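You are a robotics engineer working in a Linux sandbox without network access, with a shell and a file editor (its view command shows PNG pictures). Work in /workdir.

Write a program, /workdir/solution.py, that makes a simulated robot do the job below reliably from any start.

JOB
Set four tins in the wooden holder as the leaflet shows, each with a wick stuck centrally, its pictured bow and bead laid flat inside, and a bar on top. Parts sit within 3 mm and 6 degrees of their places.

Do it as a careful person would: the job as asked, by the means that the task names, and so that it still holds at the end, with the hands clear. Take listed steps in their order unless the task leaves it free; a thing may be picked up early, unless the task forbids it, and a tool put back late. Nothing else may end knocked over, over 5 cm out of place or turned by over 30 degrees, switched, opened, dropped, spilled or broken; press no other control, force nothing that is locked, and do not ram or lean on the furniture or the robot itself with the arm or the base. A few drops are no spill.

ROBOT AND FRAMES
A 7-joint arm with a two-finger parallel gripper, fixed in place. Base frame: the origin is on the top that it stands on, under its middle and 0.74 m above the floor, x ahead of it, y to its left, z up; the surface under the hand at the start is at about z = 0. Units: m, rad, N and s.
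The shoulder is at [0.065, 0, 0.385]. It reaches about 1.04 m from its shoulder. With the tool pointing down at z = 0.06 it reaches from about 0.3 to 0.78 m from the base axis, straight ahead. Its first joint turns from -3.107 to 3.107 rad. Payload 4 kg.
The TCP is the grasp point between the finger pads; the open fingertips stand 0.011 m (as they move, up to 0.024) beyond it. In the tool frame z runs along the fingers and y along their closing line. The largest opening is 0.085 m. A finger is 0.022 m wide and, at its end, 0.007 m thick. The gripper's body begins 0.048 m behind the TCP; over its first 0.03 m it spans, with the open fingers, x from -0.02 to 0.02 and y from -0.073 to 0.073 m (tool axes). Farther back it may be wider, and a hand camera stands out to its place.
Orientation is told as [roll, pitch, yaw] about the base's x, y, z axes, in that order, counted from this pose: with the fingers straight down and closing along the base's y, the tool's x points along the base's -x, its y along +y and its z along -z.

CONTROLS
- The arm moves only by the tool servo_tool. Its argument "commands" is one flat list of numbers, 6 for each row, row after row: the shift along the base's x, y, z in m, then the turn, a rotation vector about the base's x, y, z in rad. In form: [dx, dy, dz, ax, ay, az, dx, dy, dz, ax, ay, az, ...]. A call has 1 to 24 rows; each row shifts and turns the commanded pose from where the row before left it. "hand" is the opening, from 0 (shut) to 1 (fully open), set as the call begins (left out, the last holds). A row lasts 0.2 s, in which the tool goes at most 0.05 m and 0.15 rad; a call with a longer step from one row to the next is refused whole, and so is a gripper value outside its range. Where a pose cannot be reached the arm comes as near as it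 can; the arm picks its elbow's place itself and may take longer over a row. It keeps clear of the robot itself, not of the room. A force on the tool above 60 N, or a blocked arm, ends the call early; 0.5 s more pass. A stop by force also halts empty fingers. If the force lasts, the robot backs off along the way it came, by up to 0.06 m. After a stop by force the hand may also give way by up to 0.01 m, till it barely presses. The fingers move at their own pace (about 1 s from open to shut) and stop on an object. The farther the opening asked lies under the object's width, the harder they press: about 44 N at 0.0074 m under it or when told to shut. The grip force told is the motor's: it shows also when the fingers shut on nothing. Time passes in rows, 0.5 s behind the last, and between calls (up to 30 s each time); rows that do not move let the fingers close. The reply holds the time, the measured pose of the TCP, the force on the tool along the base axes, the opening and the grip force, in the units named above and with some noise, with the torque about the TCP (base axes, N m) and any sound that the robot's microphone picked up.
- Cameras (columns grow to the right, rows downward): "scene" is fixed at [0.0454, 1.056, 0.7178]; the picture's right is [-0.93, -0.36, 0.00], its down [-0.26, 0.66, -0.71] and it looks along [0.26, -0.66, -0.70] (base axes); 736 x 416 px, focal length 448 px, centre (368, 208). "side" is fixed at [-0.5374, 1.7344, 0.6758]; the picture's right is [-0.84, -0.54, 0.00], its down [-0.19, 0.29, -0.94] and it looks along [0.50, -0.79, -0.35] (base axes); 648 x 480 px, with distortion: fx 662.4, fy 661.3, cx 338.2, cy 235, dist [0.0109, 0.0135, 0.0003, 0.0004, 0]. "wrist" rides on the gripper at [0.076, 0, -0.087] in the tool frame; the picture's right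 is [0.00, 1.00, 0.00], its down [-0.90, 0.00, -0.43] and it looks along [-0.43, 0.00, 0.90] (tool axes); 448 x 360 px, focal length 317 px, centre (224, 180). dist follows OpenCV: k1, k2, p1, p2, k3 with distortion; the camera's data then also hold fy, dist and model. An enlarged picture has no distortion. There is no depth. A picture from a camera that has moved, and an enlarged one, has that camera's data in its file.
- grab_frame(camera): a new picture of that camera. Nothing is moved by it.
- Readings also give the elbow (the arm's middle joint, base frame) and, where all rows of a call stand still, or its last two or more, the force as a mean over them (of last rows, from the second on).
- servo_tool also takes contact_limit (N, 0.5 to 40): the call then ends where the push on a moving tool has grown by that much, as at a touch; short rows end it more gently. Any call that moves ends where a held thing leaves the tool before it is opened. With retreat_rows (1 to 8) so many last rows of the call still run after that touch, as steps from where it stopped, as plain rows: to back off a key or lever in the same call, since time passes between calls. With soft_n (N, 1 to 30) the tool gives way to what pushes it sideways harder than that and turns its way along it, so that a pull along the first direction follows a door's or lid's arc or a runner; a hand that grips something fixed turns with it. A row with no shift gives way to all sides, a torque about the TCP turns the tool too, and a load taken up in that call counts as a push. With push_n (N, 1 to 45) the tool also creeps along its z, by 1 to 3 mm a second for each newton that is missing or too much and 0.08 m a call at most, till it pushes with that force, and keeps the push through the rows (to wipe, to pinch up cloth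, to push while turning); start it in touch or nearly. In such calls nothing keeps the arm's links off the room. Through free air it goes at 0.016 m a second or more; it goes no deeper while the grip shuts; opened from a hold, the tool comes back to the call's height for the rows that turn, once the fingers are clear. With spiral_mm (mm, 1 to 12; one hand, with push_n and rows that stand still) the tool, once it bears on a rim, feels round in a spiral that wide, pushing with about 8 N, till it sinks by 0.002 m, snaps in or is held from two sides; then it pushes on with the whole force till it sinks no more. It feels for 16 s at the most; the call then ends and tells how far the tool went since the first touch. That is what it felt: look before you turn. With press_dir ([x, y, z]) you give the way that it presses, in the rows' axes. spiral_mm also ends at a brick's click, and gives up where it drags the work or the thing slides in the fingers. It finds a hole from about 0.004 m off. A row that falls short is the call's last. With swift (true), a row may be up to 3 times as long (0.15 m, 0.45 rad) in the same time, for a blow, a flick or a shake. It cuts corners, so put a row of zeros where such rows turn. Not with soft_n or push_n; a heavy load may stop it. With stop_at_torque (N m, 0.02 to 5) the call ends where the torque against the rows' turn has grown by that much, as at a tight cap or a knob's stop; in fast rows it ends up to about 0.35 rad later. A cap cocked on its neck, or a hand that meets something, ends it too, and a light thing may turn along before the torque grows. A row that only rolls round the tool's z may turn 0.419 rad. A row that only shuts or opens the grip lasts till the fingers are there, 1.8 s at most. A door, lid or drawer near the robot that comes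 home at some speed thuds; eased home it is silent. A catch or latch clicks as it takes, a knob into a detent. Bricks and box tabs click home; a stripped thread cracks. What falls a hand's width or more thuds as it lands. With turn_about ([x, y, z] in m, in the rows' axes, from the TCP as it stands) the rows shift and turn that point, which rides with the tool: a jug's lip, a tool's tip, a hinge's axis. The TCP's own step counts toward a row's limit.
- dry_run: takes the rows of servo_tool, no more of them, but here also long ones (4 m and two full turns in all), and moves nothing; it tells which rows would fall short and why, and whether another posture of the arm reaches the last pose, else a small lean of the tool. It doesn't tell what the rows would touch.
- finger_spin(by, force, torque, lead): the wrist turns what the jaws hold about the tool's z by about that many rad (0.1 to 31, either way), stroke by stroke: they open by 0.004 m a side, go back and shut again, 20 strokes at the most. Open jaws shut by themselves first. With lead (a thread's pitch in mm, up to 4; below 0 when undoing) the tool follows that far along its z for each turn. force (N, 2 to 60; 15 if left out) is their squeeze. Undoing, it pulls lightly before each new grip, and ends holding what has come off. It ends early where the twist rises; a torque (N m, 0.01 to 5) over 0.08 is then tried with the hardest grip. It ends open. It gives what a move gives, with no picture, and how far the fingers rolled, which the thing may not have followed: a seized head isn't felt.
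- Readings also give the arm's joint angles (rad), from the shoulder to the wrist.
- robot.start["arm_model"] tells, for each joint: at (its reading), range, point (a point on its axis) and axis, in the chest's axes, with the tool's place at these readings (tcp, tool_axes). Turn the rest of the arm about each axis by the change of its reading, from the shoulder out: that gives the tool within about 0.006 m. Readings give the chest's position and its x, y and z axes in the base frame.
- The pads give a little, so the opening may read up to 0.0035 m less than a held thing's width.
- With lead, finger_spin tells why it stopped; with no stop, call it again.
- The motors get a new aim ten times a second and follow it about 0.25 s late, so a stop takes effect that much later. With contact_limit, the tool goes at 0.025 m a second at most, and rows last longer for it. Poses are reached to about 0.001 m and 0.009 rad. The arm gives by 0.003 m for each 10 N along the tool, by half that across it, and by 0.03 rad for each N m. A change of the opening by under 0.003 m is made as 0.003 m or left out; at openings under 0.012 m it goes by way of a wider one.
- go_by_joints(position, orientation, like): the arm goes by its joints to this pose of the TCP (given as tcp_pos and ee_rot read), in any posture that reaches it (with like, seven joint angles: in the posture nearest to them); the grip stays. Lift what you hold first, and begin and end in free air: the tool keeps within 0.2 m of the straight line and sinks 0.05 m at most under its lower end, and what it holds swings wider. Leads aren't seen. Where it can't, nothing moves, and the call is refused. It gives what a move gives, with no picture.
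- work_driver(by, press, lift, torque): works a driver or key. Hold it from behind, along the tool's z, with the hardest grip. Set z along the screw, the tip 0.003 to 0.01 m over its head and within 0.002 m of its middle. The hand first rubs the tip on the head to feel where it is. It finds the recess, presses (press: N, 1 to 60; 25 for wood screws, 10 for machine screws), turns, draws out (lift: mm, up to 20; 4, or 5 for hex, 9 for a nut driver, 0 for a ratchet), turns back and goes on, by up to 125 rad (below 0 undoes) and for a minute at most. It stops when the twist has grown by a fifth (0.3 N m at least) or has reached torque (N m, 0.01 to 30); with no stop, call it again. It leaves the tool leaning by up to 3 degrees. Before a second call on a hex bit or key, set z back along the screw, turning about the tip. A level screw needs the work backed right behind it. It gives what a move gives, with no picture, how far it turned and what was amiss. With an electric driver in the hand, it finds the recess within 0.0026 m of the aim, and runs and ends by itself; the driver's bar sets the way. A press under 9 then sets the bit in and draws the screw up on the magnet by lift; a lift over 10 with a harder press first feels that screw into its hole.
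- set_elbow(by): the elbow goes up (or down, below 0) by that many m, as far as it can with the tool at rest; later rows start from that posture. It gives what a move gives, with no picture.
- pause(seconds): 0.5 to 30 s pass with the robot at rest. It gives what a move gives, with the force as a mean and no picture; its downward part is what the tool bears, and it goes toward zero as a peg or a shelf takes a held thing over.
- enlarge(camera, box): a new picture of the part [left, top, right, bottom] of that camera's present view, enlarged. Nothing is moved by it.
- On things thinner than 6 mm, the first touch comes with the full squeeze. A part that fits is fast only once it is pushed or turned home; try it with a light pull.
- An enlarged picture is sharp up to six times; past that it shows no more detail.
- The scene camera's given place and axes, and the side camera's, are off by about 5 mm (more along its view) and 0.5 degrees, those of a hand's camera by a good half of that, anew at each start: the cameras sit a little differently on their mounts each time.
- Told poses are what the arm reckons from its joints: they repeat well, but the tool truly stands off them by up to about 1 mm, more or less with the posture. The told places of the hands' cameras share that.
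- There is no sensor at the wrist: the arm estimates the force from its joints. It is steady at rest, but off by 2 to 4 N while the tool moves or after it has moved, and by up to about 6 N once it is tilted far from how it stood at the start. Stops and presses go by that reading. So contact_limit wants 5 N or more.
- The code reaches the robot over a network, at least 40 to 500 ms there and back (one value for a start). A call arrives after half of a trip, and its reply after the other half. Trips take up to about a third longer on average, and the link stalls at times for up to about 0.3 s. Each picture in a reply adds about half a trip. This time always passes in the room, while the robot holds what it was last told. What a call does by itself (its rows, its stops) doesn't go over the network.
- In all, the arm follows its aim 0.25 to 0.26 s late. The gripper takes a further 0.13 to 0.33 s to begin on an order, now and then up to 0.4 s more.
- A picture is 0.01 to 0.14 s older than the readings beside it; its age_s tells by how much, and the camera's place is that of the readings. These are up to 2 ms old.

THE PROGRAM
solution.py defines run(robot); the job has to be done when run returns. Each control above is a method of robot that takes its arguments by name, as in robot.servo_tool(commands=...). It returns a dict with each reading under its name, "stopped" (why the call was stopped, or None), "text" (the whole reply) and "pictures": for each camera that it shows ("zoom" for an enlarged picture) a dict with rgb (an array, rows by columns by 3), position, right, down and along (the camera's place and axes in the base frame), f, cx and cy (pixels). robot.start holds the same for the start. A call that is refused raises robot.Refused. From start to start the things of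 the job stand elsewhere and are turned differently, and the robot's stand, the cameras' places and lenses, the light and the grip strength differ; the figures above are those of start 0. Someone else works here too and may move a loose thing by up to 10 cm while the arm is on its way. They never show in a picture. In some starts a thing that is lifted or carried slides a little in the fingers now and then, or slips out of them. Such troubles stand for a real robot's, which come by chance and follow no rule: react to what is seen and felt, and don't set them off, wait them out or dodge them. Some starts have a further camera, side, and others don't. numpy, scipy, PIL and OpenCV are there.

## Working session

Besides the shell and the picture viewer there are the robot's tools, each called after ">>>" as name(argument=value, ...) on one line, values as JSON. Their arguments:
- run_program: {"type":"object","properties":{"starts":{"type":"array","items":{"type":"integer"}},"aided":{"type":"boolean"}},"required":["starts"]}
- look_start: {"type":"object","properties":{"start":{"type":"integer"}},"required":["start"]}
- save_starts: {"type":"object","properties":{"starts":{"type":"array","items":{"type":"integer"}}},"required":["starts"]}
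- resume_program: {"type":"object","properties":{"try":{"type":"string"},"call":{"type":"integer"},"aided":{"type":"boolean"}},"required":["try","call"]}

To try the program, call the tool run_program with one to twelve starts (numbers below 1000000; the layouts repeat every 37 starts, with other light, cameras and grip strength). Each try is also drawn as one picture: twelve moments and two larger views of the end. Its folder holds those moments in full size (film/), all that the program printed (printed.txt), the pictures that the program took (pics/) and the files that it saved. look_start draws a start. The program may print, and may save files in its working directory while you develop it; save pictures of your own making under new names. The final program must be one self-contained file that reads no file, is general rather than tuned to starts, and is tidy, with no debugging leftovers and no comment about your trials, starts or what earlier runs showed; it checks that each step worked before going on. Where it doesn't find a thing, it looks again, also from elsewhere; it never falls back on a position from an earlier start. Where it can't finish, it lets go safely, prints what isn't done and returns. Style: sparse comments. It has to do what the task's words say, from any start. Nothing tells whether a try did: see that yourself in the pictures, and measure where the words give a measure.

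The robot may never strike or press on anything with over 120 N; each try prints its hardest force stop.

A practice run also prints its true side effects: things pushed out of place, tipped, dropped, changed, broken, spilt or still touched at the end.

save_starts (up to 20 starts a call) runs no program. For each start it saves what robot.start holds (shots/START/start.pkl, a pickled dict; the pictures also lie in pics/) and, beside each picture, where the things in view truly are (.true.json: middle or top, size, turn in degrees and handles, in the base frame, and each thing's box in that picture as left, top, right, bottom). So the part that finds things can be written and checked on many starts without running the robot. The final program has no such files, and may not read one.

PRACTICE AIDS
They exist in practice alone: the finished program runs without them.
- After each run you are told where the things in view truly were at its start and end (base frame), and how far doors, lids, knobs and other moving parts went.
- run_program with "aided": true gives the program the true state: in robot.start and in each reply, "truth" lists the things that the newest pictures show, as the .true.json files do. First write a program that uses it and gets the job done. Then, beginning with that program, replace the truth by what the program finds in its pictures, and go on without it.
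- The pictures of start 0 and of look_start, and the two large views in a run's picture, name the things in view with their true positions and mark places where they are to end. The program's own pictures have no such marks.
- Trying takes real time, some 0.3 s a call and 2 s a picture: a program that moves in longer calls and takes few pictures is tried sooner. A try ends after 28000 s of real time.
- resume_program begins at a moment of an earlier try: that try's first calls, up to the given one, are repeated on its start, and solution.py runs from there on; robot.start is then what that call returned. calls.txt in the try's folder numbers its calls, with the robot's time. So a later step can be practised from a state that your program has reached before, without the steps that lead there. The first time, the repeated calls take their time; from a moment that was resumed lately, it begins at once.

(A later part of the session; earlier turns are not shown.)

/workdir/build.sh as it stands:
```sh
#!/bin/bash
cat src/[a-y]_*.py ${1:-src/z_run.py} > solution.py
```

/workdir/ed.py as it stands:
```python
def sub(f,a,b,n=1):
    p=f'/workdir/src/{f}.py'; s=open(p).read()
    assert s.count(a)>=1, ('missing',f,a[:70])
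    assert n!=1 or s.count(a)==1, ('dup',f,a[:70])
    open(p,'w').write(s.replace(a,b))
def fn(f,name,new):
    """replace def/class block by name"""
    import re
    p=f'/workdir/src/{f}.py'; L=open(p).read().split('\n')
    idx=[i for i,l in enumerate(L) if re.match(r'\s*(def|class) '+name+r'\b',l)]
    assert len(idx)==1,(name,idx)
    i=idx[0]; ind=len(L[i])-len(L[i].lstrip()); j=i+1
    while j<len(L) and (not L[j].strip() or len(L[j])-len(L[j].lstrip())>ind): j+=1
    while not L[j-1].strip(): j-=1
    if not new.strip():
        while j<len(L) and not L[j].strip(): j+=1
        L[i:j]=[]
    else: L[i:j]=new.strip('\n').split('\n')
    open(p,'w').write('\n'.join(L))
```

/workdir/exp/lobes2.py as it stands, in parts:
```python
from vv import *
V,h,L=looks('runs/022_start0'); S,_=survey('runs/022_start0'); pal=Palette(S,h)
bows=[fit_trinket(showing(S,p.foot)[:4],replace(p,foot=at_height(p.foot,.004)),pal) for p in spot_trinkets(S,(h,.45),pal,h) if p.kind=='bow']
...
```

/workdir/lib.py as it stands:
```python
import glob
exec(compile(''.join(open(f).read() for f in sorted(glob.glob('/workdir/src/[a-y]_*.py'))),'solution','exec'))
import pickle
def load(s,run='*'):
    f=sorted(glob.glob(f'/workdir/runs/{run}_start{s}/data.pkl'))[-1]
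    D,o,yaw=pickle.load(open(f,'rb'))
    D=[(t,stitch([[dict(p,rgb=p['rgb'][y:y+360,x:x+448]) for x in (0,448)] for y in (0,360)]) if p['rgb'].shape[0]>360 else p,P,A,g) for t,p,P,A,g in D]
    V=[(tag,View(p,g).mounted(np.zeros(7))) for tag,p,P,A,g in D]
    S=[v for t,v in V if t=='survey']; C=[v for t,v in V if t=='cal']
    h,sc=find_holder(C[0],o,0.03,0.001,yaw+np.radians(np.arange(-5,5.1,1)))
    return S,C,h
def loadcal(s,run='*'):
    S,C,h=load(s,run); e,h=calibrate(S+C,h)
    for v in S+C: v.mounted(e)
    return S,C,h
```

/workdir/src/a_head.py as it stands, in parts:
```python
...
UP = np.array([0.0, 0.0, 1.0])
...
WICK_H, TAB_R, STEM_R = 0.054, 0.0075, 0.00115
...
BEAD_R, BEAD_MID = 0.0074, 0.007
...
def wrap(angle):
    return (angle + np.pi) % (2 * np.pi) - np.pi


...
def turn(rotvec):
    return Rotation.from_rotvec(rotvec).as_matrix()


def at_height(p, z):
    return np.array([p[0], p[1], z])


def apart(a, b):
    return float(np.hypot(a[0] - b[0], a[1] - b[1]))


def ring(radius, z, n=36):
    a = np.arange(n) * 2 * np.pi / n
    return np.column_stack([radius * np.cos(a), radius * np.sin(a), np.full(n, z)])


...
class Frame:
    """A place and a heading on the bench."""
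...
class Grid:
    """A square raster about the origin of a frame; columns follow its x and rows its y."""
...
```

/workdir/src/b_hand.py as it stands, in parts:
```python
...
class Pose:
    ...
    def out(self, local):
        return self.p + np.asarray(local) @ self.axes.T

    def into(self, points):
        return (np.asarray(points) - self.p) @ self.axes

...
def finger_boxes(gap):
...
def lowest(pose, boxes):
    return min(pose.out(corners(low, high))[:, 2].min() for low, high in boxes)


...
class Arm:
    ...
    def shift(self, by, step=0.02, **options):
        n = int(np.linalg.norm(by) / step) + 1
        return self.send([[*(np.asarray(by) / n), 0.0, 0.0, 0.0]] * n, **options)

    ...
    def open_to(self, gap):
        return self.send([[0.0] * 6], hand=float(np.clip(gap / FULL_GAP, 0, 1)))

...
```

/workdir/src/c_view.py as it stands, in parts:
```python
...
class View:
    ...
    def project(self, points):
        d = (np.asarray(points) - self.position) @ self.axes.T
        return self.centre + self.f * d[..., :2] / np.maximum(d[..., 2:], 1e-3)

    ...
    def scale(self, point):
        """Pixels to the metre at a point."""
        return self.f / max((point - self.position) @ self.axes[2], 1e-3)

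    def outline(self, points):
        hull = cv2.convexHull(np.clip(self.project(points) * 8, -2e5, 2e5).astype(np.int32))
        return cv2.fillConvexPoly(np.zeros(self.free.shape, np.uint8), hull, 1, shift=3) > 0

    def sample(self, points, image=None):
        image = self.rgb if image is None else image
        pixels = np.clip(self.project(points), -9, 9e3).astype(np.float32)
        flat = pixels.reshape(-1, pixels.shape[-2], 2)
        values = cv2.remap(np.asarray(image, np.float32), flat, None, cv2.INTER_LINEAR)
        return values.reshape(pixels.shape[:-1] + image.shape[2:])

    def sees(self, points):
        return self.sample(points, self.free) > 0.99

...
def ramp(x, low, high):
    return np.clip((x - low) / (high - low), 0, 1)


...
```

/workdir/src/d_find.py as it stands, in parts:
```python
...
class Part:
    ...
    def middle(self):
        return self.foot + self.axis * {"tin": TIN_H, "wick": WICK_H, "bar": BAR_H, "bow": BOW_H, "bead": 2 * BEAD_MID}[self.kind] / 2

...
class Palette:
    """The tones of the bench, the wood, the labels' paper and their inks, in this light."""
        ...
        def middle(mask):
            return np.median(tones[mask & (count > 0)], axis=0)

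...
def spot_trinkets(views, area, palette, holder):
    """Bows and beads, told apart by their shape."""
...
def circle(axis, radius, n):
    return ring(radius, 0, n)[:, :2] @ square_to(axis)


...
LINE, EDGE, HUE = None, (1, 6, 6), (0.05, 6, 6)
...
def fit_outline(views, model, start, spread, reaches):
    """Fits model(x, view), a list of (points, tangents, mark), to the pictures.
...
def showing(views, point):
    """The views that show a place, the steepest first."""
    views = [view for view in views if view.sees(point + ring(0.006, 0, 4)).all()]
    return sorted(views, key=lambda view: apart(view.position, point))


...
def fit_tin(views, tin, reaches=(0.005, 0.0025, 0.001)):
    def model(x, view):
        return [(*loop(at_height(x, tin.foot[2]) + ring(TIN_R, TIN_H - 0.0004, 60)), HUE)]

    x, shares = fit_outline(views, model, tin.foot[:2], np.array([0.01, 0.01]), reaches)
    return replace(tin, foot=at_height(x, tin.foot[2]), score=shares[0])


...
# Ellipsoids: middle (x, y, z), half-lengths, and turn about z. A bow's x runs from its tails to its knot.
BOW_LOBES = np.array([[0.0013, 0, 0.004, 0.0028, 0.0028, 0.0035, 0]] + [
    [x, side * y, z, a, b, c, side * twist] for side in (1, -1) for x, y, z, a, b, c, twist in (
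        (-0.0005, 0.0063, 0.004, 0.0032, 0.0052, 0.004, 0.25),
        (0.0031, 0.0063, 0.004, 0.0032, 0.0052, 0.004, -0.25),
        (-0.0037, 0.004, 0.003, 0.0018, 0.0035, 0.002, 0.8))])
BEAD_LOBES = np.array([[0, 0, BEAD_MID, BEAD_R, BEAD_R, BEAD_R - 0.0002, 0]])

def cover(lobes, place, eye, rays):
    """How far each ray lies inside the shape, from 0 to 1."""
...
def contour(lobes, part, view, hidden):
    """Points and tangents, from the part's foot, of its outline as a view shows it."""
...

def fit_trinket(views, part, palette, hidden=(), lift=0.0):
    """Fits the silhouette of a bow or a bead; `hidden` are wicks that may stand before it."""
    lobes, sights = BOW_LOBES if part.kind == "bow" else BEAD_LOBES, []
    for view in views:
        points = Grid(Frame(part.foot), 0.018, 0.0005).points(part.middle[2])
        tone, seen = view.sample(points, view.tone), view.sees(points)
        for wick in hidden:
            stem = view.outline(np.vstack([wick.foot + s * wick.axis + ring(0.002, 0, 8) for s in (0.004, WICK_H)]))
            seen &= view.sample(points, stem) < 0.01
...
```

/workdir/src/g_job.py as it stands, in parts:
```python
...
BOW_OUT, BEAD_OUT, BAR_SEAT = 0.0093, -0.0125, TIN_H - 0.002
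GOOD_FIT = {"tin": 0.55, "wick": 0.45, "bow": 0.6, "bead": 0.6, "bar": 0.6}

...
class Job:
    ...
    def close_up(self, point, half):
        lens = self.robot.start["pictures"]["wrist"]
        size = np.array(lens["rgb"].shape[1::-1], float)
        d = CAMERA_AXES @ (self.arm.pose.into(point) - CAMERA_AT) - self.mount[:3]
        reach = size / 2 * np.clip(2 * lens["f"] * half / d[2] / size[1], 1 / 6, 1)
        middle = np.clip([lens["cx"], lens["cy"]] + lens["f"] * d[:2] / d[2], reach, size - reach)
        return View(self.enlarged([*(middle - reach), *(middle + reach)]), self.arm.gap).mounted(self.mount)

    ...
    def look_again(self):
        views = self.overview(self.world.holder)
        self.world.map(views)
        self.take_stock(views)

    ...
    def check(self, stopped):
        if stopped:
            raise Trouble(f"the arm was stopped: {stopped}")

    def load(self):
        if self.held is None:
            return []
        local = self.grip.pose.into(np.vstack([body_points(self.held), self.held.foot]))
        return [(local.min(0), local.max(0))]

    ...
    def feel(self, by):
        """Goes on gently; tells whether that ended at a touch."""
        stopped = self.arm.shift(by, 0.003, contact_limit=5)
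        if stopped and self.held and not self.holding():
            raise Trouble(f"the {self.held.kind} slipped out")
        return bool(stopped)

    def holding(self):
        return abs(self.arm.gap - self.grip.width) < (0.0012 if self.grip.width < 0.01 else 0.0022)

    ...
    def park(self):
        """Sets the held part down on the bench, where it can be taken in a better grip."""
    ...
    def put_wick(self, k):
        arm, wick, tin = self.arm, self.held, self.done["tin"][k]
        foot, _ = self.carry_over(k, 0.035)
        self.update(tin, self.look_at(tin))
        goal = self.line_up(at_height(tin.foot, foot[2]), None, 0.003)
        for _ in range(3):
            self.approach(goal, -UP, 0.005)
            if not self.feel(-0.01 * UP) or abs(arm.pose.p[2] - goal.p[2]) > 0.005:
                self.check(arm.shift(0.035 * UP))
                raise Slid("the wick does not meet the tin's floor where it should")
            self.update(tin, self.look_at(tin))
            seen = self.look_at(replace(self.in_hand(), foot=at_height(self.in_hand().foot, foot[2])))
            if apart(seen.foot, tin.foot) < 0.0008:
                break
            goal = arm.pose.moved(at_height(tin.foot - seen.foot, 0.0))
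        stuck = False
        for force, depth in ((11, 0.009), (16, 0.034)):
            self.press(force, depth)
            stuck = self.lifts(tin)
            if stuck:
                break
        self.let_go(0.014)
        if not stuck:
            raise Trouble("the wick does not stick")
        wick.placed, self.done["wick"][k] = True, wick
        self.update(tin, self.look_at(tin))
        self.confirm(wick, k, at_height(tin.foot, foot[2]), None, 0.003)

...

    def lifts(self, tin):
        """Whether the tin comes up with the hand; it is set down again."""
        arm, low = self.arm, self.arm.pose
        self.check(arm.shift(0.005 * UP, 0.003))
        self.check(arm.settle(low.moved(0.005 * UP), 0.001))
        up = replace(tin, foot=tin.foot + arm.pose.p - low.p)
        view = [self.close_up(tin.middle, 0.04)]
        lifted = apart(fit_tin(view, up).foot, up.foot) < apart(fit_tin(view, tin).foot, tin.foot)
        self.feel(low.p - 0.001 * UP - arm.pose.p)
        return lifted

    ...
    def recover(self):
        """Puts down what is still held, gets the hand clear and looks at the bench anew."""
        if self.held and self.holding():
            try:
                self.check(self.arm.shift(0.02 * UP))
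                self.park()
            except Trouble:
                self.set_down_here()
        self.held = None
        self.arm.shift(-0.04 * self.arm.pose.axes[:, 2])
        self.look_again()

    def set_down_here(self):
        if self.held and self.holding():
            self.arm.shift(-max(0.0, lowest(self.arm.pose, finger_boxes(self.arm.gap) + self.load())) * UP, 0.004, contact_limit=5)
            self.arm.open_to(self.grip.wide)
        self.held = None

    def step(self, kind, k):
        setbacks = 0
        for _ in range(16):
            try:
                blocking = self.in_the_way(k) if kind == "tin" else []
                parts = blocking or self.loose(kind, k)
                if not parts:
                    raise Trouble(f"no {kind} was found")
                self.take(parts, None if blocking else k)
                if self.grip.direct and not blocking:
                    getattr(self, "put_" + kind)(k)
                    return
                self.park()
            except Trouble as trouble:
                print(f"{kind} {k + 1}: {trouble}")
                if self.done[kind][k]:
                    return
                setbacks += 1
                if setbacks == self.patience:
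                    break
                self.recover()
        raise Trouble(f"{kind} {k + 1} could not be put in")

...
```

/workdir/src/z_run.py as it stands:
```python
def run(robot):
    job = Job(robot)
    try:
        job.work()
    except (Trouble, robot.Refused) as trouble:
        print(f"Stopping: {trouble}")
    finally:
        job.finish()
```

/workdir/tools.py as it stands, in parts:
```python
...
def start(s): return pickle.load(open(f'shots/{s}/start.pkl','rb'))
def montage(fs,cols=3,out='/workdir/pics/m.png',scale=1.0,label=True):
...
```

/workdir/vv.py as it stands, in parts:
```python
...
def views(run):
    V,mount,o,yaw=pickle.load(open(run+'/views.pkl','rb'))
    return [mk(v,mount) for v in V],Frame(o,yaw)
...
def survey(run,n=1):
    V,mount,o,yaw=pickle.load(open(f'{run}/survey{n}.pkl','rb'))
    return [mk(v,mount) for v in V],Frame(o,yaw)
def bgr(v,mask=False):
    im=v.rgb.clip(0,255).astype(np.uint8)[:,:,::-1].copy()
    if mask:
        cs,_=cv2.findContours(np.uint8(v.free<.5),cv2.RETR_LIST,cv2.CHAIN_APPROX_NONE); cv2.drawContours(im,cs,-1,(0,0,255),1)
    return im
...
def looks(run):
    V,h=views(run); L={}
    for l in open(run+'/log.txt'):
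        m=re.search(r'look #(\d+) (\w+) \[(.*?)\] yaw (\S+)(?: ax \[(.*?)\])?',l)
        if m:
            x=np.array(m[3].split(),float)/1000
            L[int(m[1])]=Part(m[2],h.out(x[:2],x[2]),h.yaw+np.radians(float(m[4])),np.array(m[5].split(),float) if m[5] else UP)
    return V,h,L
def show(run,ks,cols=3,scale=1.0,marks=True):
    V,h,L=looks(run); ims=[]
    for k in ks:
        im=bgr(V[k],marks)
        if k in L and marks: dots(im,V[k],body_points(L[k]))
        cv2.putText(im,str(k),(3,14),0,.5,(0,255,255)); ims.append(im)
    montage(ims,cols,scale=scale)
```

```bash
cd /workdir && python - <<'E'
from ed import *
s=open('src/d_find.py').read()
a=s.index('BOW_LOBES = np.array'); b=s.index('BEAD_LOBES')
s=s[:a]+'''BOW_LOBES = np.array([[0.0012, 0, 0.004, 0.0029, 0.0024, 0.004, 0]] + [
    [x, side * y, z, a, b, c, side * twist] for side in (1, -1) for x, y, z, a, b, c, twist in (
        (0.0, 0.0064, 0.0037, 0.003, 0.0049, 0.0036, 0.23),
        (0.003, 0.0061, 0.0037, 0.0031, 0.0052, 0.0036, -0.42),
        (-0.0036, 0.0037, 0.0024, 0.0016, 0.0038, 0.0018, 0.85))])
'''+s[b:]
open('src/d_find.py','w').write(s)
fn('d_find','fit_trinket','''
def fit_trinket(views, part, palette, wicks=()):
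    """Fits a bow or a bead, first by its colour and then by its outline; wicks may stand before it."""
    lobes, sights, hidden = BOW_LOBES if part.kind == "bow" else BEAD_LOBES, [], {}
    points = Grid(Frame(part.foot), 0.018, 0.0005).points(part.middle[2])
    for view in views:
        hidden[view] = np.zeros(view.free.shape, bool)
        for wick in wicks:
            if apart(wick.foot, view.position) < apart(part.foot, view.position) or wick.lying:
                hidden[view] |= view.outline(np.vstack([wick.foot + s * wick.axis + ring(0.002, 0, 8) for s in (0.004, WICK_H)]))
        tone, seen = view.sample(points, view.tone), view.sees(points) & (view.sample(points, hidden[view]) < 0.01)
        if seen.sum() < 300:
            continue
        vivid = np.linalg.norm((part.tone - palette.paper)[1:])
        alike = ramp(np.linalg.norm((tone - part.tone)[..., 1:], axis=-1) / max(vivid, 0.5), 0.55, 0.35)
        if vivid < 0.3:
            darkest, usual = np.percentile(tone[seen][:, 0], [3, 70])
            alike = alike * ramp((tone[..., 0] - darkest) / max(usual - darkest, 0.5), 0.55, 0.35) * (darkest < usual - 0.5)
        alike = np.maximum(alike, ndimage.binary_fill_holes(alike > 0.5) & (alike <= 0.5))
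        sights.append((view.position, (points - view.position)[seen], alike[seen]))
    if not any(alike.any() for *_, alike in sights):
        return replace(part, score=0.0)
    coloured = np.concatenate([alike for *_, alike in sights])

    def shape(x):
        return np.concatenate([cover(lobes, np.array([x[0], x[1], part.foot[2], x[2]]), eye, rays) for eye, rays, _ in sights])

    def by_outline(start):
        curves = {view: contour(lobes, replace(part, foot=at_height(start, part.foot[2]), yaw=start[2]), view, hidden[view])
                  for view in views}

        def model(x, view):
            spin = turn((x[2] - start[2]) * UP).T
            return [(at_height(x, part.foot[2]) + curves[view][0] @ spin, curves[view][1] @ spin, EDGE)]

        x, shares = fit_outline([view for view in views if len(curves[view][0]) > 8], model, start,
                                np.array([0.003, 0.003, 0.15 if part.kind == "bow" else 1e-4]), (0.0015, 0.001, 0.0007))
        return shares[0] * (shape(x) @ coloured) / max(shape(x).sum(), 1), x

    starts = [np.array([*part.foot[:2], part.yaw + a]) for a in ((0, np.pi) if part.kind == "bow" else (0,))]
    fits = [least_squares(lambda x: shape(x) - coloured, start, x_scale=[0.001, 0.001, 0.1], max_nfev=25) for start in starts]
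    best = min(fits, key=lambda fit: fit.cost).x
    score, x = max(by_outline(starts[0]), by_outline(best), key=lambda fit: fit[0])
    return replace(part, foot=at_height(x, part.foot[2]), yaw=wrap(x[2]) if part.kind == "bow" else part.yaw, score=score)
''')
fn('g_job','lifts','''
    def lifts(self, tin):
        """Whether the tin comes up with the hand; it is set down again."""
        arm, low = self.arm, self.arm.pose
        self.check(arm.shift(0.013 * UP, 0.004))
        view = [self.close_up(tin.middle, 0.042)]
        raised, left = (fit_tin(view, replace(tin, foot=tin.foot + by), (0.002, 0.001)) for by in (arm.pose.p - low.p, 0.0))
        self.feel(low.p - 0.001 * UP - arm.pose.p)
        return raised.score > left.score
''')
sub('g_job','((11, 0.009), (16, 0.034))','((15, 0.011), (21, 0.034))')
E
python - <<'E'
from vv import *
V,h,L=looks('runs/022_start0'); S,_=survey('runs/022_start0'); pal=Palette(S,h)
import time; t=time.time()
P=[fit_trinket(showing(S,p.foot)[:4],replace(p,foot=at_height(p.foot,.004)),pal) for p in spot_trinkets(S,(h,.45),pal,h) if abs(h.into(p.foot)[1]+.175)<.06]
print(time.time()-t)
for p in P: print(p.kind,h.into(p.foot)*1000,round(np.degrees(p.yaw-h.yaw),1),round(p.score,2),p.tone)
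for k in range(46,55):
    p=L[k]; p.tone=min(P,key=lambda q:apart(q.foot,h.out((.057,-.153) if k<49 else (.015,-.153)))).tone
    o=[]
    for d in ((0,0,0),(.002,.001,.1),(-.003,.003,-.3),(0.03,0,0)):
        r=fit_trinket([V[k]],replace(p,foot=p.foot+[d[0],d[1],0],yaw=p.yaw+d[2]),pal); o.append(f'{(h.into(r.foot)-h.into(p.foot))*1000} {np.degrees(wrap(r.yaw-p.yaw)):.1f} {r.score:.2f}')
    print(k,*o,sep=' | ')
E
```

```text
3.8838956356048584
bead [ -68.91 -198.77] -120.5 0.69 [4.63 0.58 0.21]
bead [ -25.81 -198.85] -106.4 0.37 [ 4.35  0.18 -1.3 ]
bead [  14.48 -198.67] -126.0 0.42 [ 4.24  0.69 -0.77]
bead [  57.89 -199.48] -157.6 0.41 [ 4.13 -0.57 -0.94]
bow [ -69.14 -152.63] -13.9 0.81 [ 4.26  0.97 -0.03]
bow [ -27.1  -152.98] 20.0 0.77 [4.37 0.42 0.62]
bow [  15.14 -153.09] 10.7 0.84 [ 3.73  0.01 -0.06]
bow [  56.94 -152.94] 0.0 0.83 [ 4.36 -0.28  0.55]
46 | [-0.15 -0.02] 0.1 0.92 | [-0.15 -0.02] 0.1 0.92 | [-0.15 -0.02] 0.1 0.92 | [30.   -0.01] 0.0 0.00
47 | [-0.31  0.06] 0.0 0.86 | [-0.31  0.06] 0.0 0.86 | [-0.31  0.06] 0.0 0.86 | [30.   -0.01] 0.0 0.00
48 | [-0.02 -0.14] -0.8 0.93 | [-0.02 -0.14] -0.8 0.93 | [-0.02 -0.14] -0.8 0.93 | [30.   -0.01] 0.0 0.00
49 | [-0.51  0.04] 0.6 0.95 | [-0.51  0.05] 0.6 0.95 | [-0.51  0.04] 0.6 0.95 | [30.   -0.01] 0.0 0.00
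50 | [-0.2   0.12] 1.2 0.74 | [-0.2   0.12] 1.2 0.74 | [-0.2   0.12] 1.2 0.59 | [ 0.21 -0.81] 68.4 0.38
51 | [-0.52 -0.26] 1.6 0.95 | [-0.52 -0.26] 1.6 0.95 | [-0.52 -0.26] 1.6 0.95 | [30.   -0.01] 0.0 0.00
52 | [-0.26 -0.23] -1.1 0.56 | [-0.26 -0.23] -1.1 0.59 | [-0.25 -0.22] -1.1 0.55 | [30.   -0.01] 0.0 0.00
53 | [-0.5  -0.23] 1.5 0.95 | [-0.5  -0.23] 1.5 0.95 | [-0.5  -0.23] 1.5 0.95 | [30.   -0.01] 0.0 0.00
54 | [-0.09  0.29] 3.2 0.74 | [-0.09  0.3 ] 3.5 0.74 | [-0.09  0.3 ] 3.4 0.74 | [30.   -0.01] 0.0 0.00
```

```bash
cd /workdir && cat >> vv.py <<'E'
def crop(v,p,half,out=330):
    c=v.project(p); r=half*v.scale(p); s=out/2/r
    M=np.array([[s,0,out/2-s*c[0]],[0,s,out/2-s*c[1]]])
    im=cv2.warpAffine(bgr(v),M,(out,out),flags=cv2.INTER_CUBIC)
    def mark(P,col=(0,255,0)):
        for q in v.project(P)*s+M[:,2]: cv2.circle(im,tuple(int(x) for x in q),1,col,-1)
        return im
    return im,mark
E
python - <<'E'
from vv import *
S,h=survey('runs/022_start0'); pal=Palette(S,h)
P=[fit_trinket(showing(S,p.foot)[:4],replace(p,foot=at_height(p.foot,.004)),pal) for p in spot_trinkets(S,(h,.45),pal,h) if abs(h.into(p.foot)[1]+.195)<.02]
ims=[]
for p in P[1::2]:
    for v in showing(S,p.foot)[:4]:
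        im,mark=crop(v,p.middle,.012); mark(contour(BEAD_LOBES,p,v,v.free*0)[0]+p.foot); ims.append(im)
montage(ims,4)
E
```

```text
(no output)
```

View /workdir/pics/m.png

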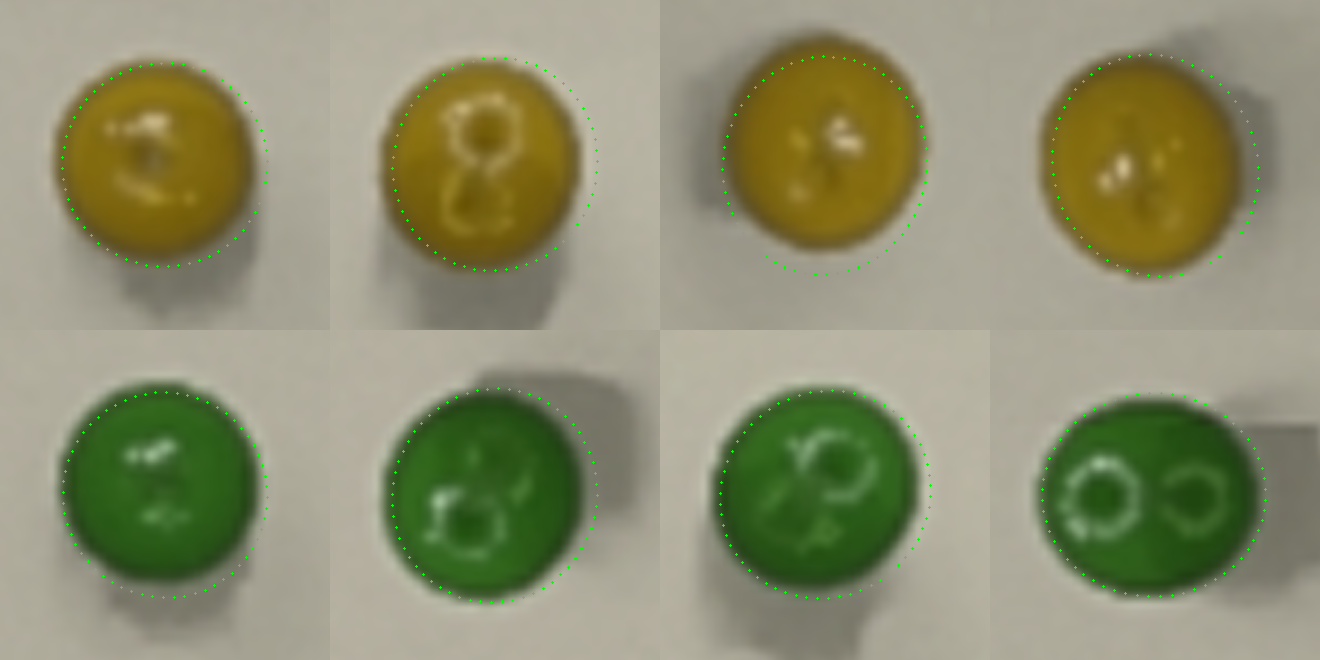

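```bash
cd /workdir && python - <<'E'
from ed import *
sub('d_find','''    best = min(fits, key=lambda fit: fit.cost).x
    score, x = max(by_outline(starts[0]), by_outline(best), key=lambda fit: fit[0])
''','''    x = min(fits, key=lambda fit: fit.cost).x
    if views[0].scale(part.foot) > 4000:
        score, x = max(by_outline(starts[0]), by_outline(x), key=lambda fit: fit[0])
    else:
        score = np.minimum(shape(x), coloured).sum() / np.maximum(shape(x), coloured).sum()
''')
sub('d_find','first by its colour and then by its outline; wicks','by its colour and, in close-ups, its outline; wicks')
sub('d_find','BEAD_R, BEAD_R, BEAD_R - 0.0002, 0]])','BEAD_R - 0.0002, BEAD_R - 0.0002, BEAD_R - 0.0003, 0]])')
fn('g_job','recover','''
    def unload(self):
        """Puts down what is still held and gets the hand clear."""
        arm = self.arm
        if self.held and self.holding():
            try:
                self.check(arm.shift(0.02 * UP))
                self.park()
            except Trouble:
                arm.shift(-max(0.0, lowest(arm.pose, finger_boxes(arm.gap) + self.load())) * UP, 0.004, contact_limit=5)
                arm.open_to(arm.gap + 0.004)
        self.held = None
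        arm.shift(-0.04 * arm.pose.axes[:, 2])
''')
fn('g_job','set_down_here','')
sub('g_job','''                self.recover()
''','''                self.unload()
                self.look_again()
''')
sub('g_job','''        self.set_down_here()
''','''        self.unload()
''')
sub('g_job','"bow": 0.6, "bead": 0.6','"bow": 0.55, "bead": 0.55')
E
./build.sh exp/dev.py
```

```text
(no output)
```

>>> run_program(starts=[0,2,5])

```text
start 0: the program ran to its end; ended at 1082 s after 809 calls; force stops 0; side effects: none; picture: runs/023_start0/film.png
truly, at the start (base frame, m): unwicked tin middle [0.212, 0.672, 0.013], turned -129.0 degrees; tabbed wick middle [0.19, 0.301, 0.027], turned -136.0 degrees; puffy black bow middle [0.251, 0.247, 0.008], turned -80.0 degrees; large yellow bead middle [0.209, 0.201, 0.011], turned -90.0 degrees; wick bar middle [0.468, 0.701, 0.006], turned 145.0 degrees; unwicked tin middle [0.073, 0.474, 0.013], turned 24.0 degrees; tabbed wick middle [0.37, 0.261, 0.027], turned 70.0 degrees; puffy red bow middle [0.167, 0.247, 0.008], turned -105.0 degrees; large green bead middle [0.293, 0.201, 0.011], turned -90.0 degrees; wick bar middle [0.348, 0.554, 0.006], turned -97.0 degrees; unwicked tin middle [0.39, 0.443, 0.013], turned 142.0 degrees; tabbed wick middle [0.391, 0.089, 0.027], turned -164.0 degrees; puffy blue bow middle [0.293, 0.247, 0.008], turned -90.0 degrees; large pink bead middle [0.167, 0.201, 0.011], turned -90.0 degrees; wick bar middle [0.25, 0.568, 0.006], turned 98.0 degrees; unwicked tin middle [0.072, 0.671, 0.013], turned -63.0 degrees
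truly, at the end (base frame, m): unwicked tin middle [0.282, 0.358, 0.019], turned -139.0 degrees; tabbed wick middle [0.282, 0.358, 0.035], turned -146.0 degrees; puffy black bow middle [0.292, 0.443, 0.013], turned -89.0 degrees; large yellow bead middle [0.209, 0.201, 0.011], turned -90.0 degrees; wick bar middle [0.468, 0.701, 0.006], turned 145.0 degrees; unwicked tin middle [0.282, 0.443, 0.019], turned -7.0 degrees; tabbed wick middle [0.281, 0.445, 0.035], turned 85.0 degrees; puffy red bow middle [0.292, 0.358, 0.013], turned -89.0 degrees; large green bead middle [0.293, 0.201, 0.011], turned -90.0 degrees; wick bar middle [0.348, 0.554, 0.006], turned -97.0 degrees; unwicked tin middle [0.19, 0.357, 0.019], turned 158.0 degrees; tabbed wick middle [0.192, 0.444, 0.04], turned -104.0 degrees; puffy blue bow middle [0.199, 0.45, 0.02], turned 10.0 degrees; large pink bead middle [0.191, 0.438, 0.018], turned 47.0 degrees; wick bar middle [0.25, 0.568, 0.006], turned 98.0 degrees; unwicked tin middle [0.203, 0.439, 0.029], turned -73.0 degrees
bead 1: the bead is not in its place
bead 1: something is in the way of a bead
bead 1: no bead was found
Stopping: bead 1 could not be put in
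Not done: bead 1, bead 2, bead 3, bead 4, bar 1, bar 2, bar 3, bar 4
real 454

start 2: the program ran to its end; ended at 813 s after 615 calls; force stops 0; side effects: none; picture: runs/023_start2/film.png
truly, at the start (base frame, m): unwicked tin middle [0.422, 0.375, 0.013], turned 77.0 degrees; tabbed wick middle [0.578, -0.079, 0.027], turned 75.0 degrees; puffy black bow middle [0.423, -0.003, 0.008], turned -125.0 degrees; large yellow bead middle [0.361, -0.006, 0.011], turned -135.0 degrees; wick bar middle [0.72, 0.2, 0.006], turned -70.0 degrees; unwicked tin middle [0.398, 0.268, 0.013], turned -130.0 degrees; tabbed wick middle [0.399, -0.202, 0.027], turned 80.0 degrees; puffy red bow middle [0.364, 0.056, 0.008], turned -150.0 degrees; large green bead middle [0.42, -0.065, 0.011], turned -135.0 degrees; wick bar middle [0.757, 0.31, 0.006], turned -50.0 degrees; unwicked tin middle [0.333, 0.181, 0.013], turned 45.0 degrees; tabbed wick middle [0.311, -0.115, 0.027], turned 52.0 degrees; puffy blue bow middle [0.453, -0.033, 0.008], turned -135.0 degrees; large pink bead middle [0.331, 0.024, 0.011], turned -135.0 degrees; wick bar middle [0.502, 0.302, 0.006], turned 0.0 degrees; unwicked tin middle [0.677, 0.081, 0.013], turned -135.0 degrees
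truly, at the end (base frame, m): unwicked tin middle [0.518, 0.179, 0.019], turned 47.0 degrees; tabbed wick middle [0.524, 0.053, 0.035], turned 67.0 degrees; puffy black bow middle [0.592, 0.104, 0.013], turned -136.0 degrees; large yellow bead middle [0.361, -0.006, 0.011], turned -135.0 degrees; wick bar middle [0.72, 0.2, 0.006], turned -70.0 degrees; unwicked tin middle [0.523, 0.052, 0.019], turned -175.0 degrees; tabbed wick middle [0.518, 0.18, 0.035], turned 125.0 degrees; puffy red bow middle [0.364, 0.056, 0.008], turned -150.0 degrees; large green bead middle [0.42, -0.065, 0.011], turned -135.0 degrees; wick bar middle [0.757, 0.31, 0.006], turned -50.0 degrees; unwicked tin middle [0.583, 0.114, 0.019], turned 30.0 degrees; tabbed wick middle [0.458, 0.118, 0.035], turned 93.0 degrees; puffy blue bow middle [0.524, 0.172, 0.013], turned -136.0 degrees; large pink bead middle [0.331, 0.024, 0.011], turned -135.0 degrees; wick bar middle [0.502, 0.302, 0.006], turned 0.0 degrees; unwicked tin middle [0.457, 0.118, 0.019], turned -122.0 degrees
bow 2: the bow is not in its place
bow 2: no bow was found
bow 2: no bow was found
Stopping: bow 2 could not be put in
Not done: bow 2, bow 3, bow 4, bead 1, bead 2, bead 3, bead 4, bar 1, bar 2, bar 3, bar 4
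real 350

start 5: the program ran to its end; ended at 1380 s after 1116 calls; force stops 0; side effects: none; picture: runs/023_start5/film.png
truly, at the start (base frame, m): unwicked tin middle [0.151, 0.612, 0.013], turned 170.0 degrees; tabbed wick middle [0.115, 0.343, 0.027], turned 168.0 degrees; puffy black bow middle [0.251, 0.297, 0.008], turned -80.0 degrees; large yellow bead middle [0.209, 0.251, 0.011], turned -90.0 degrees; wick bar middle [0.438, 0.747, 0.006], turned 74.0 degrees; unwicked tin middle [0.137, 0.772, 0.013], turned 146.0 degrees; tabbed wick middle [0.401, 0.3, 0.027], turned -107.0 degrees; puffy red bow middle [0.167, 0.297, 0.008], turned -105.0 degrees; large green bead middle [0.293, 0.251, 0.011], turned -90.0 degrees; wick bar middle [0.375, 0.463, 0.006], turned -29.0 degrees; unwicked tin middle [0.266, 0.701, 0.013], turned 91.0 degrees; tabbed wick middle [0.064, 0.284, 0.027], turned 19.0 degrees; puffy blue bow middle [0.293, 0.297, 0.008], turned -90.0 degrees; large pink bead middle [0.167, 0.251, 0.011], turned -90.0 degrees; wick bar middle [0.316, 0.797, 0.006], turned 42.0 degrees; unwicked tin middle [0.366, 0.628, 0.013], turned 19.0 degrees
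truly, at the end (base frame, m): unwicked tin middle [0.282, 0.493, 0.019], turned 134.0 degrees; tabbed wick middle [0.282, 0.493, 0.035], turned 155.0 degrees; puffy black bow middle [0.294, 0.495, 0.013], turned -89.0 degrees; large yellow bead middle [0.268, 0.493, 0.015], turned -65.0 degrees; wick bar middle [0.438, 0.747, 0.006], turned 74.0 degrees; unwicked tin middle [0.19, 0.407, 0.019], turned 129.0 degrees; tabbed wick middle [0.282, 0.406, 0.035], turned -102.0 degrees; puffy red bow middle [0.293, 0.406, 0.013], turned -89.0 degrees; large green bead middle [0.267, 0.406, 0.015], turned -121.0 degrees; wick bar middle [0.375, 0.463, 0.006], turned -29.0 degrees; unwicked tin middle [0.282, 0.407, 0.019], turned 77.0 degrees; tabbed wick middle [0.19, 0.407, 0.035], turned 148.0 degrees; puffy blue bow middle [0.201, 0.493, 0.013], turned -90.0 degrees; large pink bead middle [0.178, 0.493, 0.015], turned -1.0 degrees; wick bar middle [0.316, 0.797, 0.006], turned 42.0 degrees; unwicked tin middle [0.19, 0.493, 0.019], turned 34.0 degrees
tin 2: the grip on a tin failed
bow 3: the bow has slid in the fingers
bead 4: the bead is not in its place
bead 4: no bead was found
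bead 4: something is in the way of a bead
Stopping: bead 4 could not be put in
Not done: bead 4, bar 1, bar 2, bar 3, bar 4
real 604
```

```bash
cd /workdir && f(){ ./lg 023 $1 | sed -n '/PLAN 0 bow/,$p' | grep -v "touch gap" | grep -v -E "took|feel.*False" | cut -c1-95; }; f 0; echo; f 2;  echo; f 5; for s in 0 2 5; do ./lg 023 $s | grep -E "lifts|press" | cut -d' ' -f2- | tr '\n' ';'; echo; done
```

```text
580s PLAN 0 bow [ 57.16 -153.04 4. ] yaw 0.2 sc 0.85 cost 0.0 DTrue RFalse lean [ 0. -0. 0.] tw
587s look #47 bow [ 57.25 -153.34 4. ] yaw -0.1 sc 0.92 d [ 0.09 -0.29] -0.3
603s look #48 bow [-36.51 43.15 71.9 ] yaw -0.1 sc 0.89 d [0.57 0.14] -0.1
616s look #49 bow [-37.51 43.15 8. ] yaw 0.4 sc 0.92 d [-0.45 0.27] 0.4
616s PLAN 1 bow [ 15.49 -153.29 4. ] yaw 10.1 sc 0.81 cost 0.0 DTrue RFalse lean [ 0. -0. 0.] t
622s look #50 bow [ 15.12 -153.11 4. ] yaw 10.1 sc 0.95 d [-0.37 0.18] 0.1
636s look #51 bow [56.64 43.64 71.35] yaw -0.1 sc 0.74 d [ 0.48 -0.25] -0.1
656s look #52 bow [55.97 43.06 8. ] yaw 0.9 sc 0.96 d [ 0.84 -0.86] 0.9
656s PLAN 2 bow [ -68.94 -152.93 4. ] yaw -15.1 sc 0.85 cost 0.8 DFalse RFalse lean [ 6. 23. -0
662s look #53 bow [ -68.23 -153.74 4. ] yaw -14.9 sc 0.91 d [ 0.72 -0.81] 0.2
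699s parked
699s PLAN 2 bow [-160. -20. 0.] yaw 90.0 sc 0.91 cost 0.0 DTrue RFalse lean [ 0. -0. 0.] twist 
703s look #54 bow [-160.45 -20.09 0. ] yaw 90.0 sc 0.89 d [-0.45 -0.09] 0.0
722s look #55 bow [ 55.41 -42.28 72.71] yaw -0.2 sc 0.79 d [0.22 0.37] 0.0
738s look #56 bow [ 54.96 -42.4 8. ] yaw 0.9 sc 0.91 d [-0.41 0.59] 0.9
738s PLAN 3 bow [ -26.9 -153.14 4. ] yaw 20.3 sc 0.84 cost 0.27 DFalse RFalse lean [-3. 7. 0.] 
743s look #57 bow [ -26.51 -152.99 4. ] yaw 19.9 sc 0.88 d [0.4 0.15] -0.4
766s parked
766s PLAN 3 bow [-160. -20. 0.] yaw 90.0 sc 0.88 cost 0.0 DTrue RFalse lean [ 0. -0. 0.] twist 
769s look #58 bow [-160.21 -19.43 0. ] yaw 90.0 sc 0.91 d [-0.21 0.57] -0.0
784s look #59 bow [-36.6 -42.47 71.79] yaw 0.1 sc 0.77 d [-0.41 0.19] 0.1
799s look #60 bow [-35.98 -43.5 8. ] yaw -2.7 sc 0.90 d [ 0.34 -0.1 ] -2.7
799s PLAN 0 bead [ -68.73 -199.04 4. ] yaw -134.2 sc 0.88 cost 0.5 DTrue RFalse lean [ 0. 15. -
813s look #61 bead [ -69.36 -199.09 4. ] yaw -134.2 sc 0.96 d [-0.64 -0.04] 0.0
836s look #62 bead [-58.99 43.43 71. ] yaw 45.7 sc 0.89 d [-0.19 0.29] 0.0
849s look #63 bead [-61.76 42.36 8. ] yaw -134.2 sc 0.95 d [-2.9 -0.51] 0.0
!! bead 1: the bead is not in its place
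942s STOCK 391 
942s PLAN 0 bead [-62.08 42.56 8. ] yaw -111.2 sc 0.91 cost 0.5 DTrue RFalse lean [ 4. -14. 0.]
964s look #64 bead [-61.93 42.33 8. ] yaw -111.2 sc 0.94 d [ 0.14 -0.24] 0.0
972s feel [ 4. 0.07 -15.56] True z 43.2 F [-1. 0.8 0.9]
!! bead 1: something is in the way of a bead
1069s STOCK 452 
!! bead 1: no bead was found
!! Stopping: bead 1 could not be put in
!! Not done: bead 1, bead 2, bead 3, bead 4, bar 1, bar 2, bar 3, bar 4
!! real 454

515s PLAN 0 bow [ 57.25 -152.86 4. ] yaw -0.0 sc 0.86 cost 0.0 DTrue RFalse lean [ 0. -0. 0.] t
522s look #44 bow [ 57.4 -153.11 4. ] yaw 0.0 sc 0.93 d [ 0.16 -0.25] 0.0
540s look #45 bow [-36.51 43.56 72.67] yaw 0.0 sc 0.88 d [ 0.53 -0.35] -0.1
561s look #46 bow [-37.91 42.64 8. ] yaw -0.7 sc 0.93 d [-0.93 -0.76] -0.7
561s PLAN 1 bow [ 15.42 -153.15 4. ] yaw 9.8 sc 0.81 cost 0.0 DTrue RFalse lean [ 0. -0. 0.] tw
567s look #47 bow [ 15.49 -152.92 4. ] yaw 10.1 sc 0.95 d [0.07 0.23] 0.3
584s look #48 bow [55.7 42.65 72.08] yaw -0.4 sc 0.76 d [ 0.48 -0.78] -0.1
596s feel [ -0.18 -0.22 -18.08] True z 53.9 F [-0.8 0.8 2.4]
604s look #49 bow [58.04 41.81 8. ] yaw -0.6 sc 0.96 d [ 2.66 -1.54] -0.6
!! bow 2: the bow is not in its place
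698s STOCK 300 
!! bow 2: no bow was found
800s STOCK 348 
!! bow 2: no bow was found
!! Stopping: bow 2 could not be put in
!! Not done: bow 2, bow 3, bow 4, bead 1, bead 2, bead 3, bead 4, bar 1, bar 2, bar 3, bar 4
!! real 350

636s PLAN 0 bow [ 57.16 -152.88 4. ] yaw -0.0 sc 0.87 cost 0.0 DTrue RFalse lean [ 0. -0. 0.] t
642s look #48 bow [ 57.28 -153.24 4. ] yaw 0.1 sc 0.93 d [ 0.12 -0.36] 0.1
659s look #49 bow [-36.59 43.52 71.8 ] yaw -0.3 sc 0.88 d [ 0.47 -0.03] -0.4
678s look #50 bow [-36.24 43.47 8. ] yaw 0.7 sc 0.93 d [0.34 0.22] 0.7
678s PLAN 1 bow [ 15.26 -153.2 4. ] yaw 9.8 sc 0.84 cost 0.0 DTrue RFalse lean [ 0. -0. 0.] twi
683s look #51 bow [ 15.33 -153.02 4. ] yaw 10.1 sc 0.95 d [0.07 0.18] 0.3
697s look #52 bow [55.29 43.02 71.35] yaw 0.4 sc 0.60 d [0.24 0.07] 0.0
714s look #53 bow [54.77 42.48 8. ] yaw -0.2 sc 0.97 d [-0.5 -0.1] -0.2
714s PLAN 2 bow [ -68.89 -152.95 4. ] yaw -15.0 sc 0.85 cost 0.27 DFalse RFalse lean [-2. -8. 0
724s look #54 bow [ -69.56 -152.99 4. ] yaw -15.1 sc 0.80 d [-0.67 -0.04] -0.1
753s parked
753s PLAN 2 bow [-160. 20. 0.] yaw -90.0 sc 0.80 cost 0.0 DTrue RFalse lean [ 0. -0. 0.] twist 
757s look #55 bow [-159.02 20.42 0. ] yaw -90.3 sc 0.83 d [0.98 0.42] -0.4
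774s look #56 bow [ 56.27 -41. 71.46] yaw -0.8 sc 0.76 d [1.72 1.42] -0.5
!! bow 3: the bow has slid in the fingers
789s parked
883s STOCK 384 
883s PLAN 2 bow [-158.21 18.89 0. ] yaw -90.5 sc 0.83 cost 0.0 DTrue RFalse lean [ 0. -0. 0.] t
901s look #57 bow [-158.4 19.04 0. ] yaw -90.4 sc 0.67 d [-0.19 0.15] 0.1
924s look #58 bow [ 56.83 -42.78 72.19] yaw -0.0 sc 0.72 d [0.92 0.59] -0.0
943s look #59 bow [ 56.69 -43.73 8. ] yaw 0.4 sc 0.81 d [ 1.3 -0.49] 0.4
943s PLAN 3 bow [ -26.63 -153.05 4. ] yaw 20.3 sc 0.85 cost 0.0 DTrue RFalse lean [ 0. -0. 0.] 
953s look #60 bow [ -26.6 -152.91 4. ] yaw 20.1 sc 0.92 d [0.03 0.14] -0.2
970s look #61 bow [-35.94 -42.48 71.32] yaw 0.1 sc 0.73 d [-0.25 0.73] -0.2
985s look #62 bow [-34.21 -42.86 8. ] yaw -1.9 sc 0.89 d [1.92 0.28] -1.9
985s PLAN 0 bead [ -68.9 -199.16 4. ] yaw -179.4 sc 0.89 cost 0.6 DTrue RFalse lean [-15. 0. 0.
992s look #63 bead [ -69.24 -197.97 4. ] yaw -179.4 sc 0.96 d [-0.35 1.19] 0.0
1012s look #64 bead [-57.33 43.73 70.9 ] yaw -88.9 sc 0.97 d [1.12 0.32] 0.0
1030s look #65 bead [-58.61 42.76 8. ] yaw -179.4 sc 0.96 d [-0.23 -0.48] 0.0
1030s PLAN 1 bead [ -26.41 -199.28 4. ] yaw -114.4 sc 0.83 cost 0.5 DTrue RFalse lean [ -4. -14
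1040s look #66 bead [ -26.96 -199.34 4. ] yaw -114.4 sc 0.93 d [-0.55 -0.06] 0.0
1059s look #67 bead [33.76 43.05 71.79] yaw -97.8 sc 0.79 d [ 0.4 -0.11] 0.0
1073s look #68 bead [32.13 42.5 8. ] yaw -114.4 sc 0.90 d [-1.33 -0.08] 0.0
1073s PLAN 2 bead [ 57.37 -199.24 4. ] yaw -142.5 sc 0.86 cost 0.5 DTrue RFalse lean [ 4. -14. 
1079s look #69 bead [ 57.03 -199.12 4. ] yaw -142.5 sc 0.94 d [-0.34 0.13] 0.0
1100s look #70 bead [ 33.29 -41.53 71.9 ] yaw -156.8 sc 0.81 d [0.12 0.86] 0.0
1115s look #71 bead [ 31.39 -44.28 8. ] yaw -142.5 sc 0.91 d [-2.21 -1.03] 0.0
1115s PLAN 3 bead [ 15.46 -199.26 4. ] yaw -113.0 sc 0.83 cost 0.5 DTrue RFalse lean [13. 7. -0
1127s look #72 bead [ 14.91 -199.05 4. ] yaw -113.0 sc 0.93 d [-0.55 0.21] 0.0
1159s look #73 bead [-57. -43.08 71.7 ] yaw 127.0 sc 0.80 d [ 0.75 -0.01] 0.0
1174s look #74 bead [-60.72 -43.22 8. ] yaw -113.0 sc 0.91 d [-2.79 -0.07] 0.0
!! bead 4: the bead is not in its place
1256s STOCK 546 
!! bead 4: no bead was found
1352s STOCK 595 
1352s PLAN 3 bead [-60.95 -42.79 8. ] yaw -110.6 sc 0.87 cost 0.5 DTrue RFalse lean [ -0. -15. 
1370s look #75 bead [-60.82 -43.15 8. ] yaw -110.6 sc 0.95 d [ 0.13 -0.37] 0.0
1376s feel [ 3.8 0.22 -13.76] True z 50.2 F [-0.6 0.9 -0.4]
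!! bead 4: something is in the way of a bead
!! Stopping: bead 4 could not be put in
!! Not done: bead 4, bar 1, bar 2, bar 3, bar 4
!! real 604
press 15 [0. 2. 4.3] 63.8;lifts False;press 21 [-1.3 2.2 0.9] 63.2;lifts True;press 15 [ 0.1 -0.4 1.4] 64.1;lifts False;press 21 [0.4 3.6 3.9] 63.2;lifts True;press 15 [-1.2 1.6 1.3] 63.7;lifts True;press 15 [0.1 1.6 1.4] 64.6;lifts True;
press 15 [ 0. -1.3 4.9] 63.0;lifts True;press 15 [ 1.2 -0.1 7.2] 62.4;lifts True;press 15 [-0.8 -1.6 4.6] 63.1;lifts True;press 15 [-0.2 -1.8 4.8] 63.3;lifts True;
press 15 [-0.3 1. 2.9] 62.3;lifts True;press 15 [0.3 0.1 2.8] 60.0;lifts True;press 15 [-0.5 1. 2.2] 59.5;lifts True;press 15 [ 0.3 -0.4 1.4] 58.7;lifts True;
```

```bash
cd /workdir && python - <<'E'
from vv import *
show('runs/023_start5',[55,56,57,53,67,68,70,71,74],3,scale=.9,marks=False)
E
```

```text
(no output)
```

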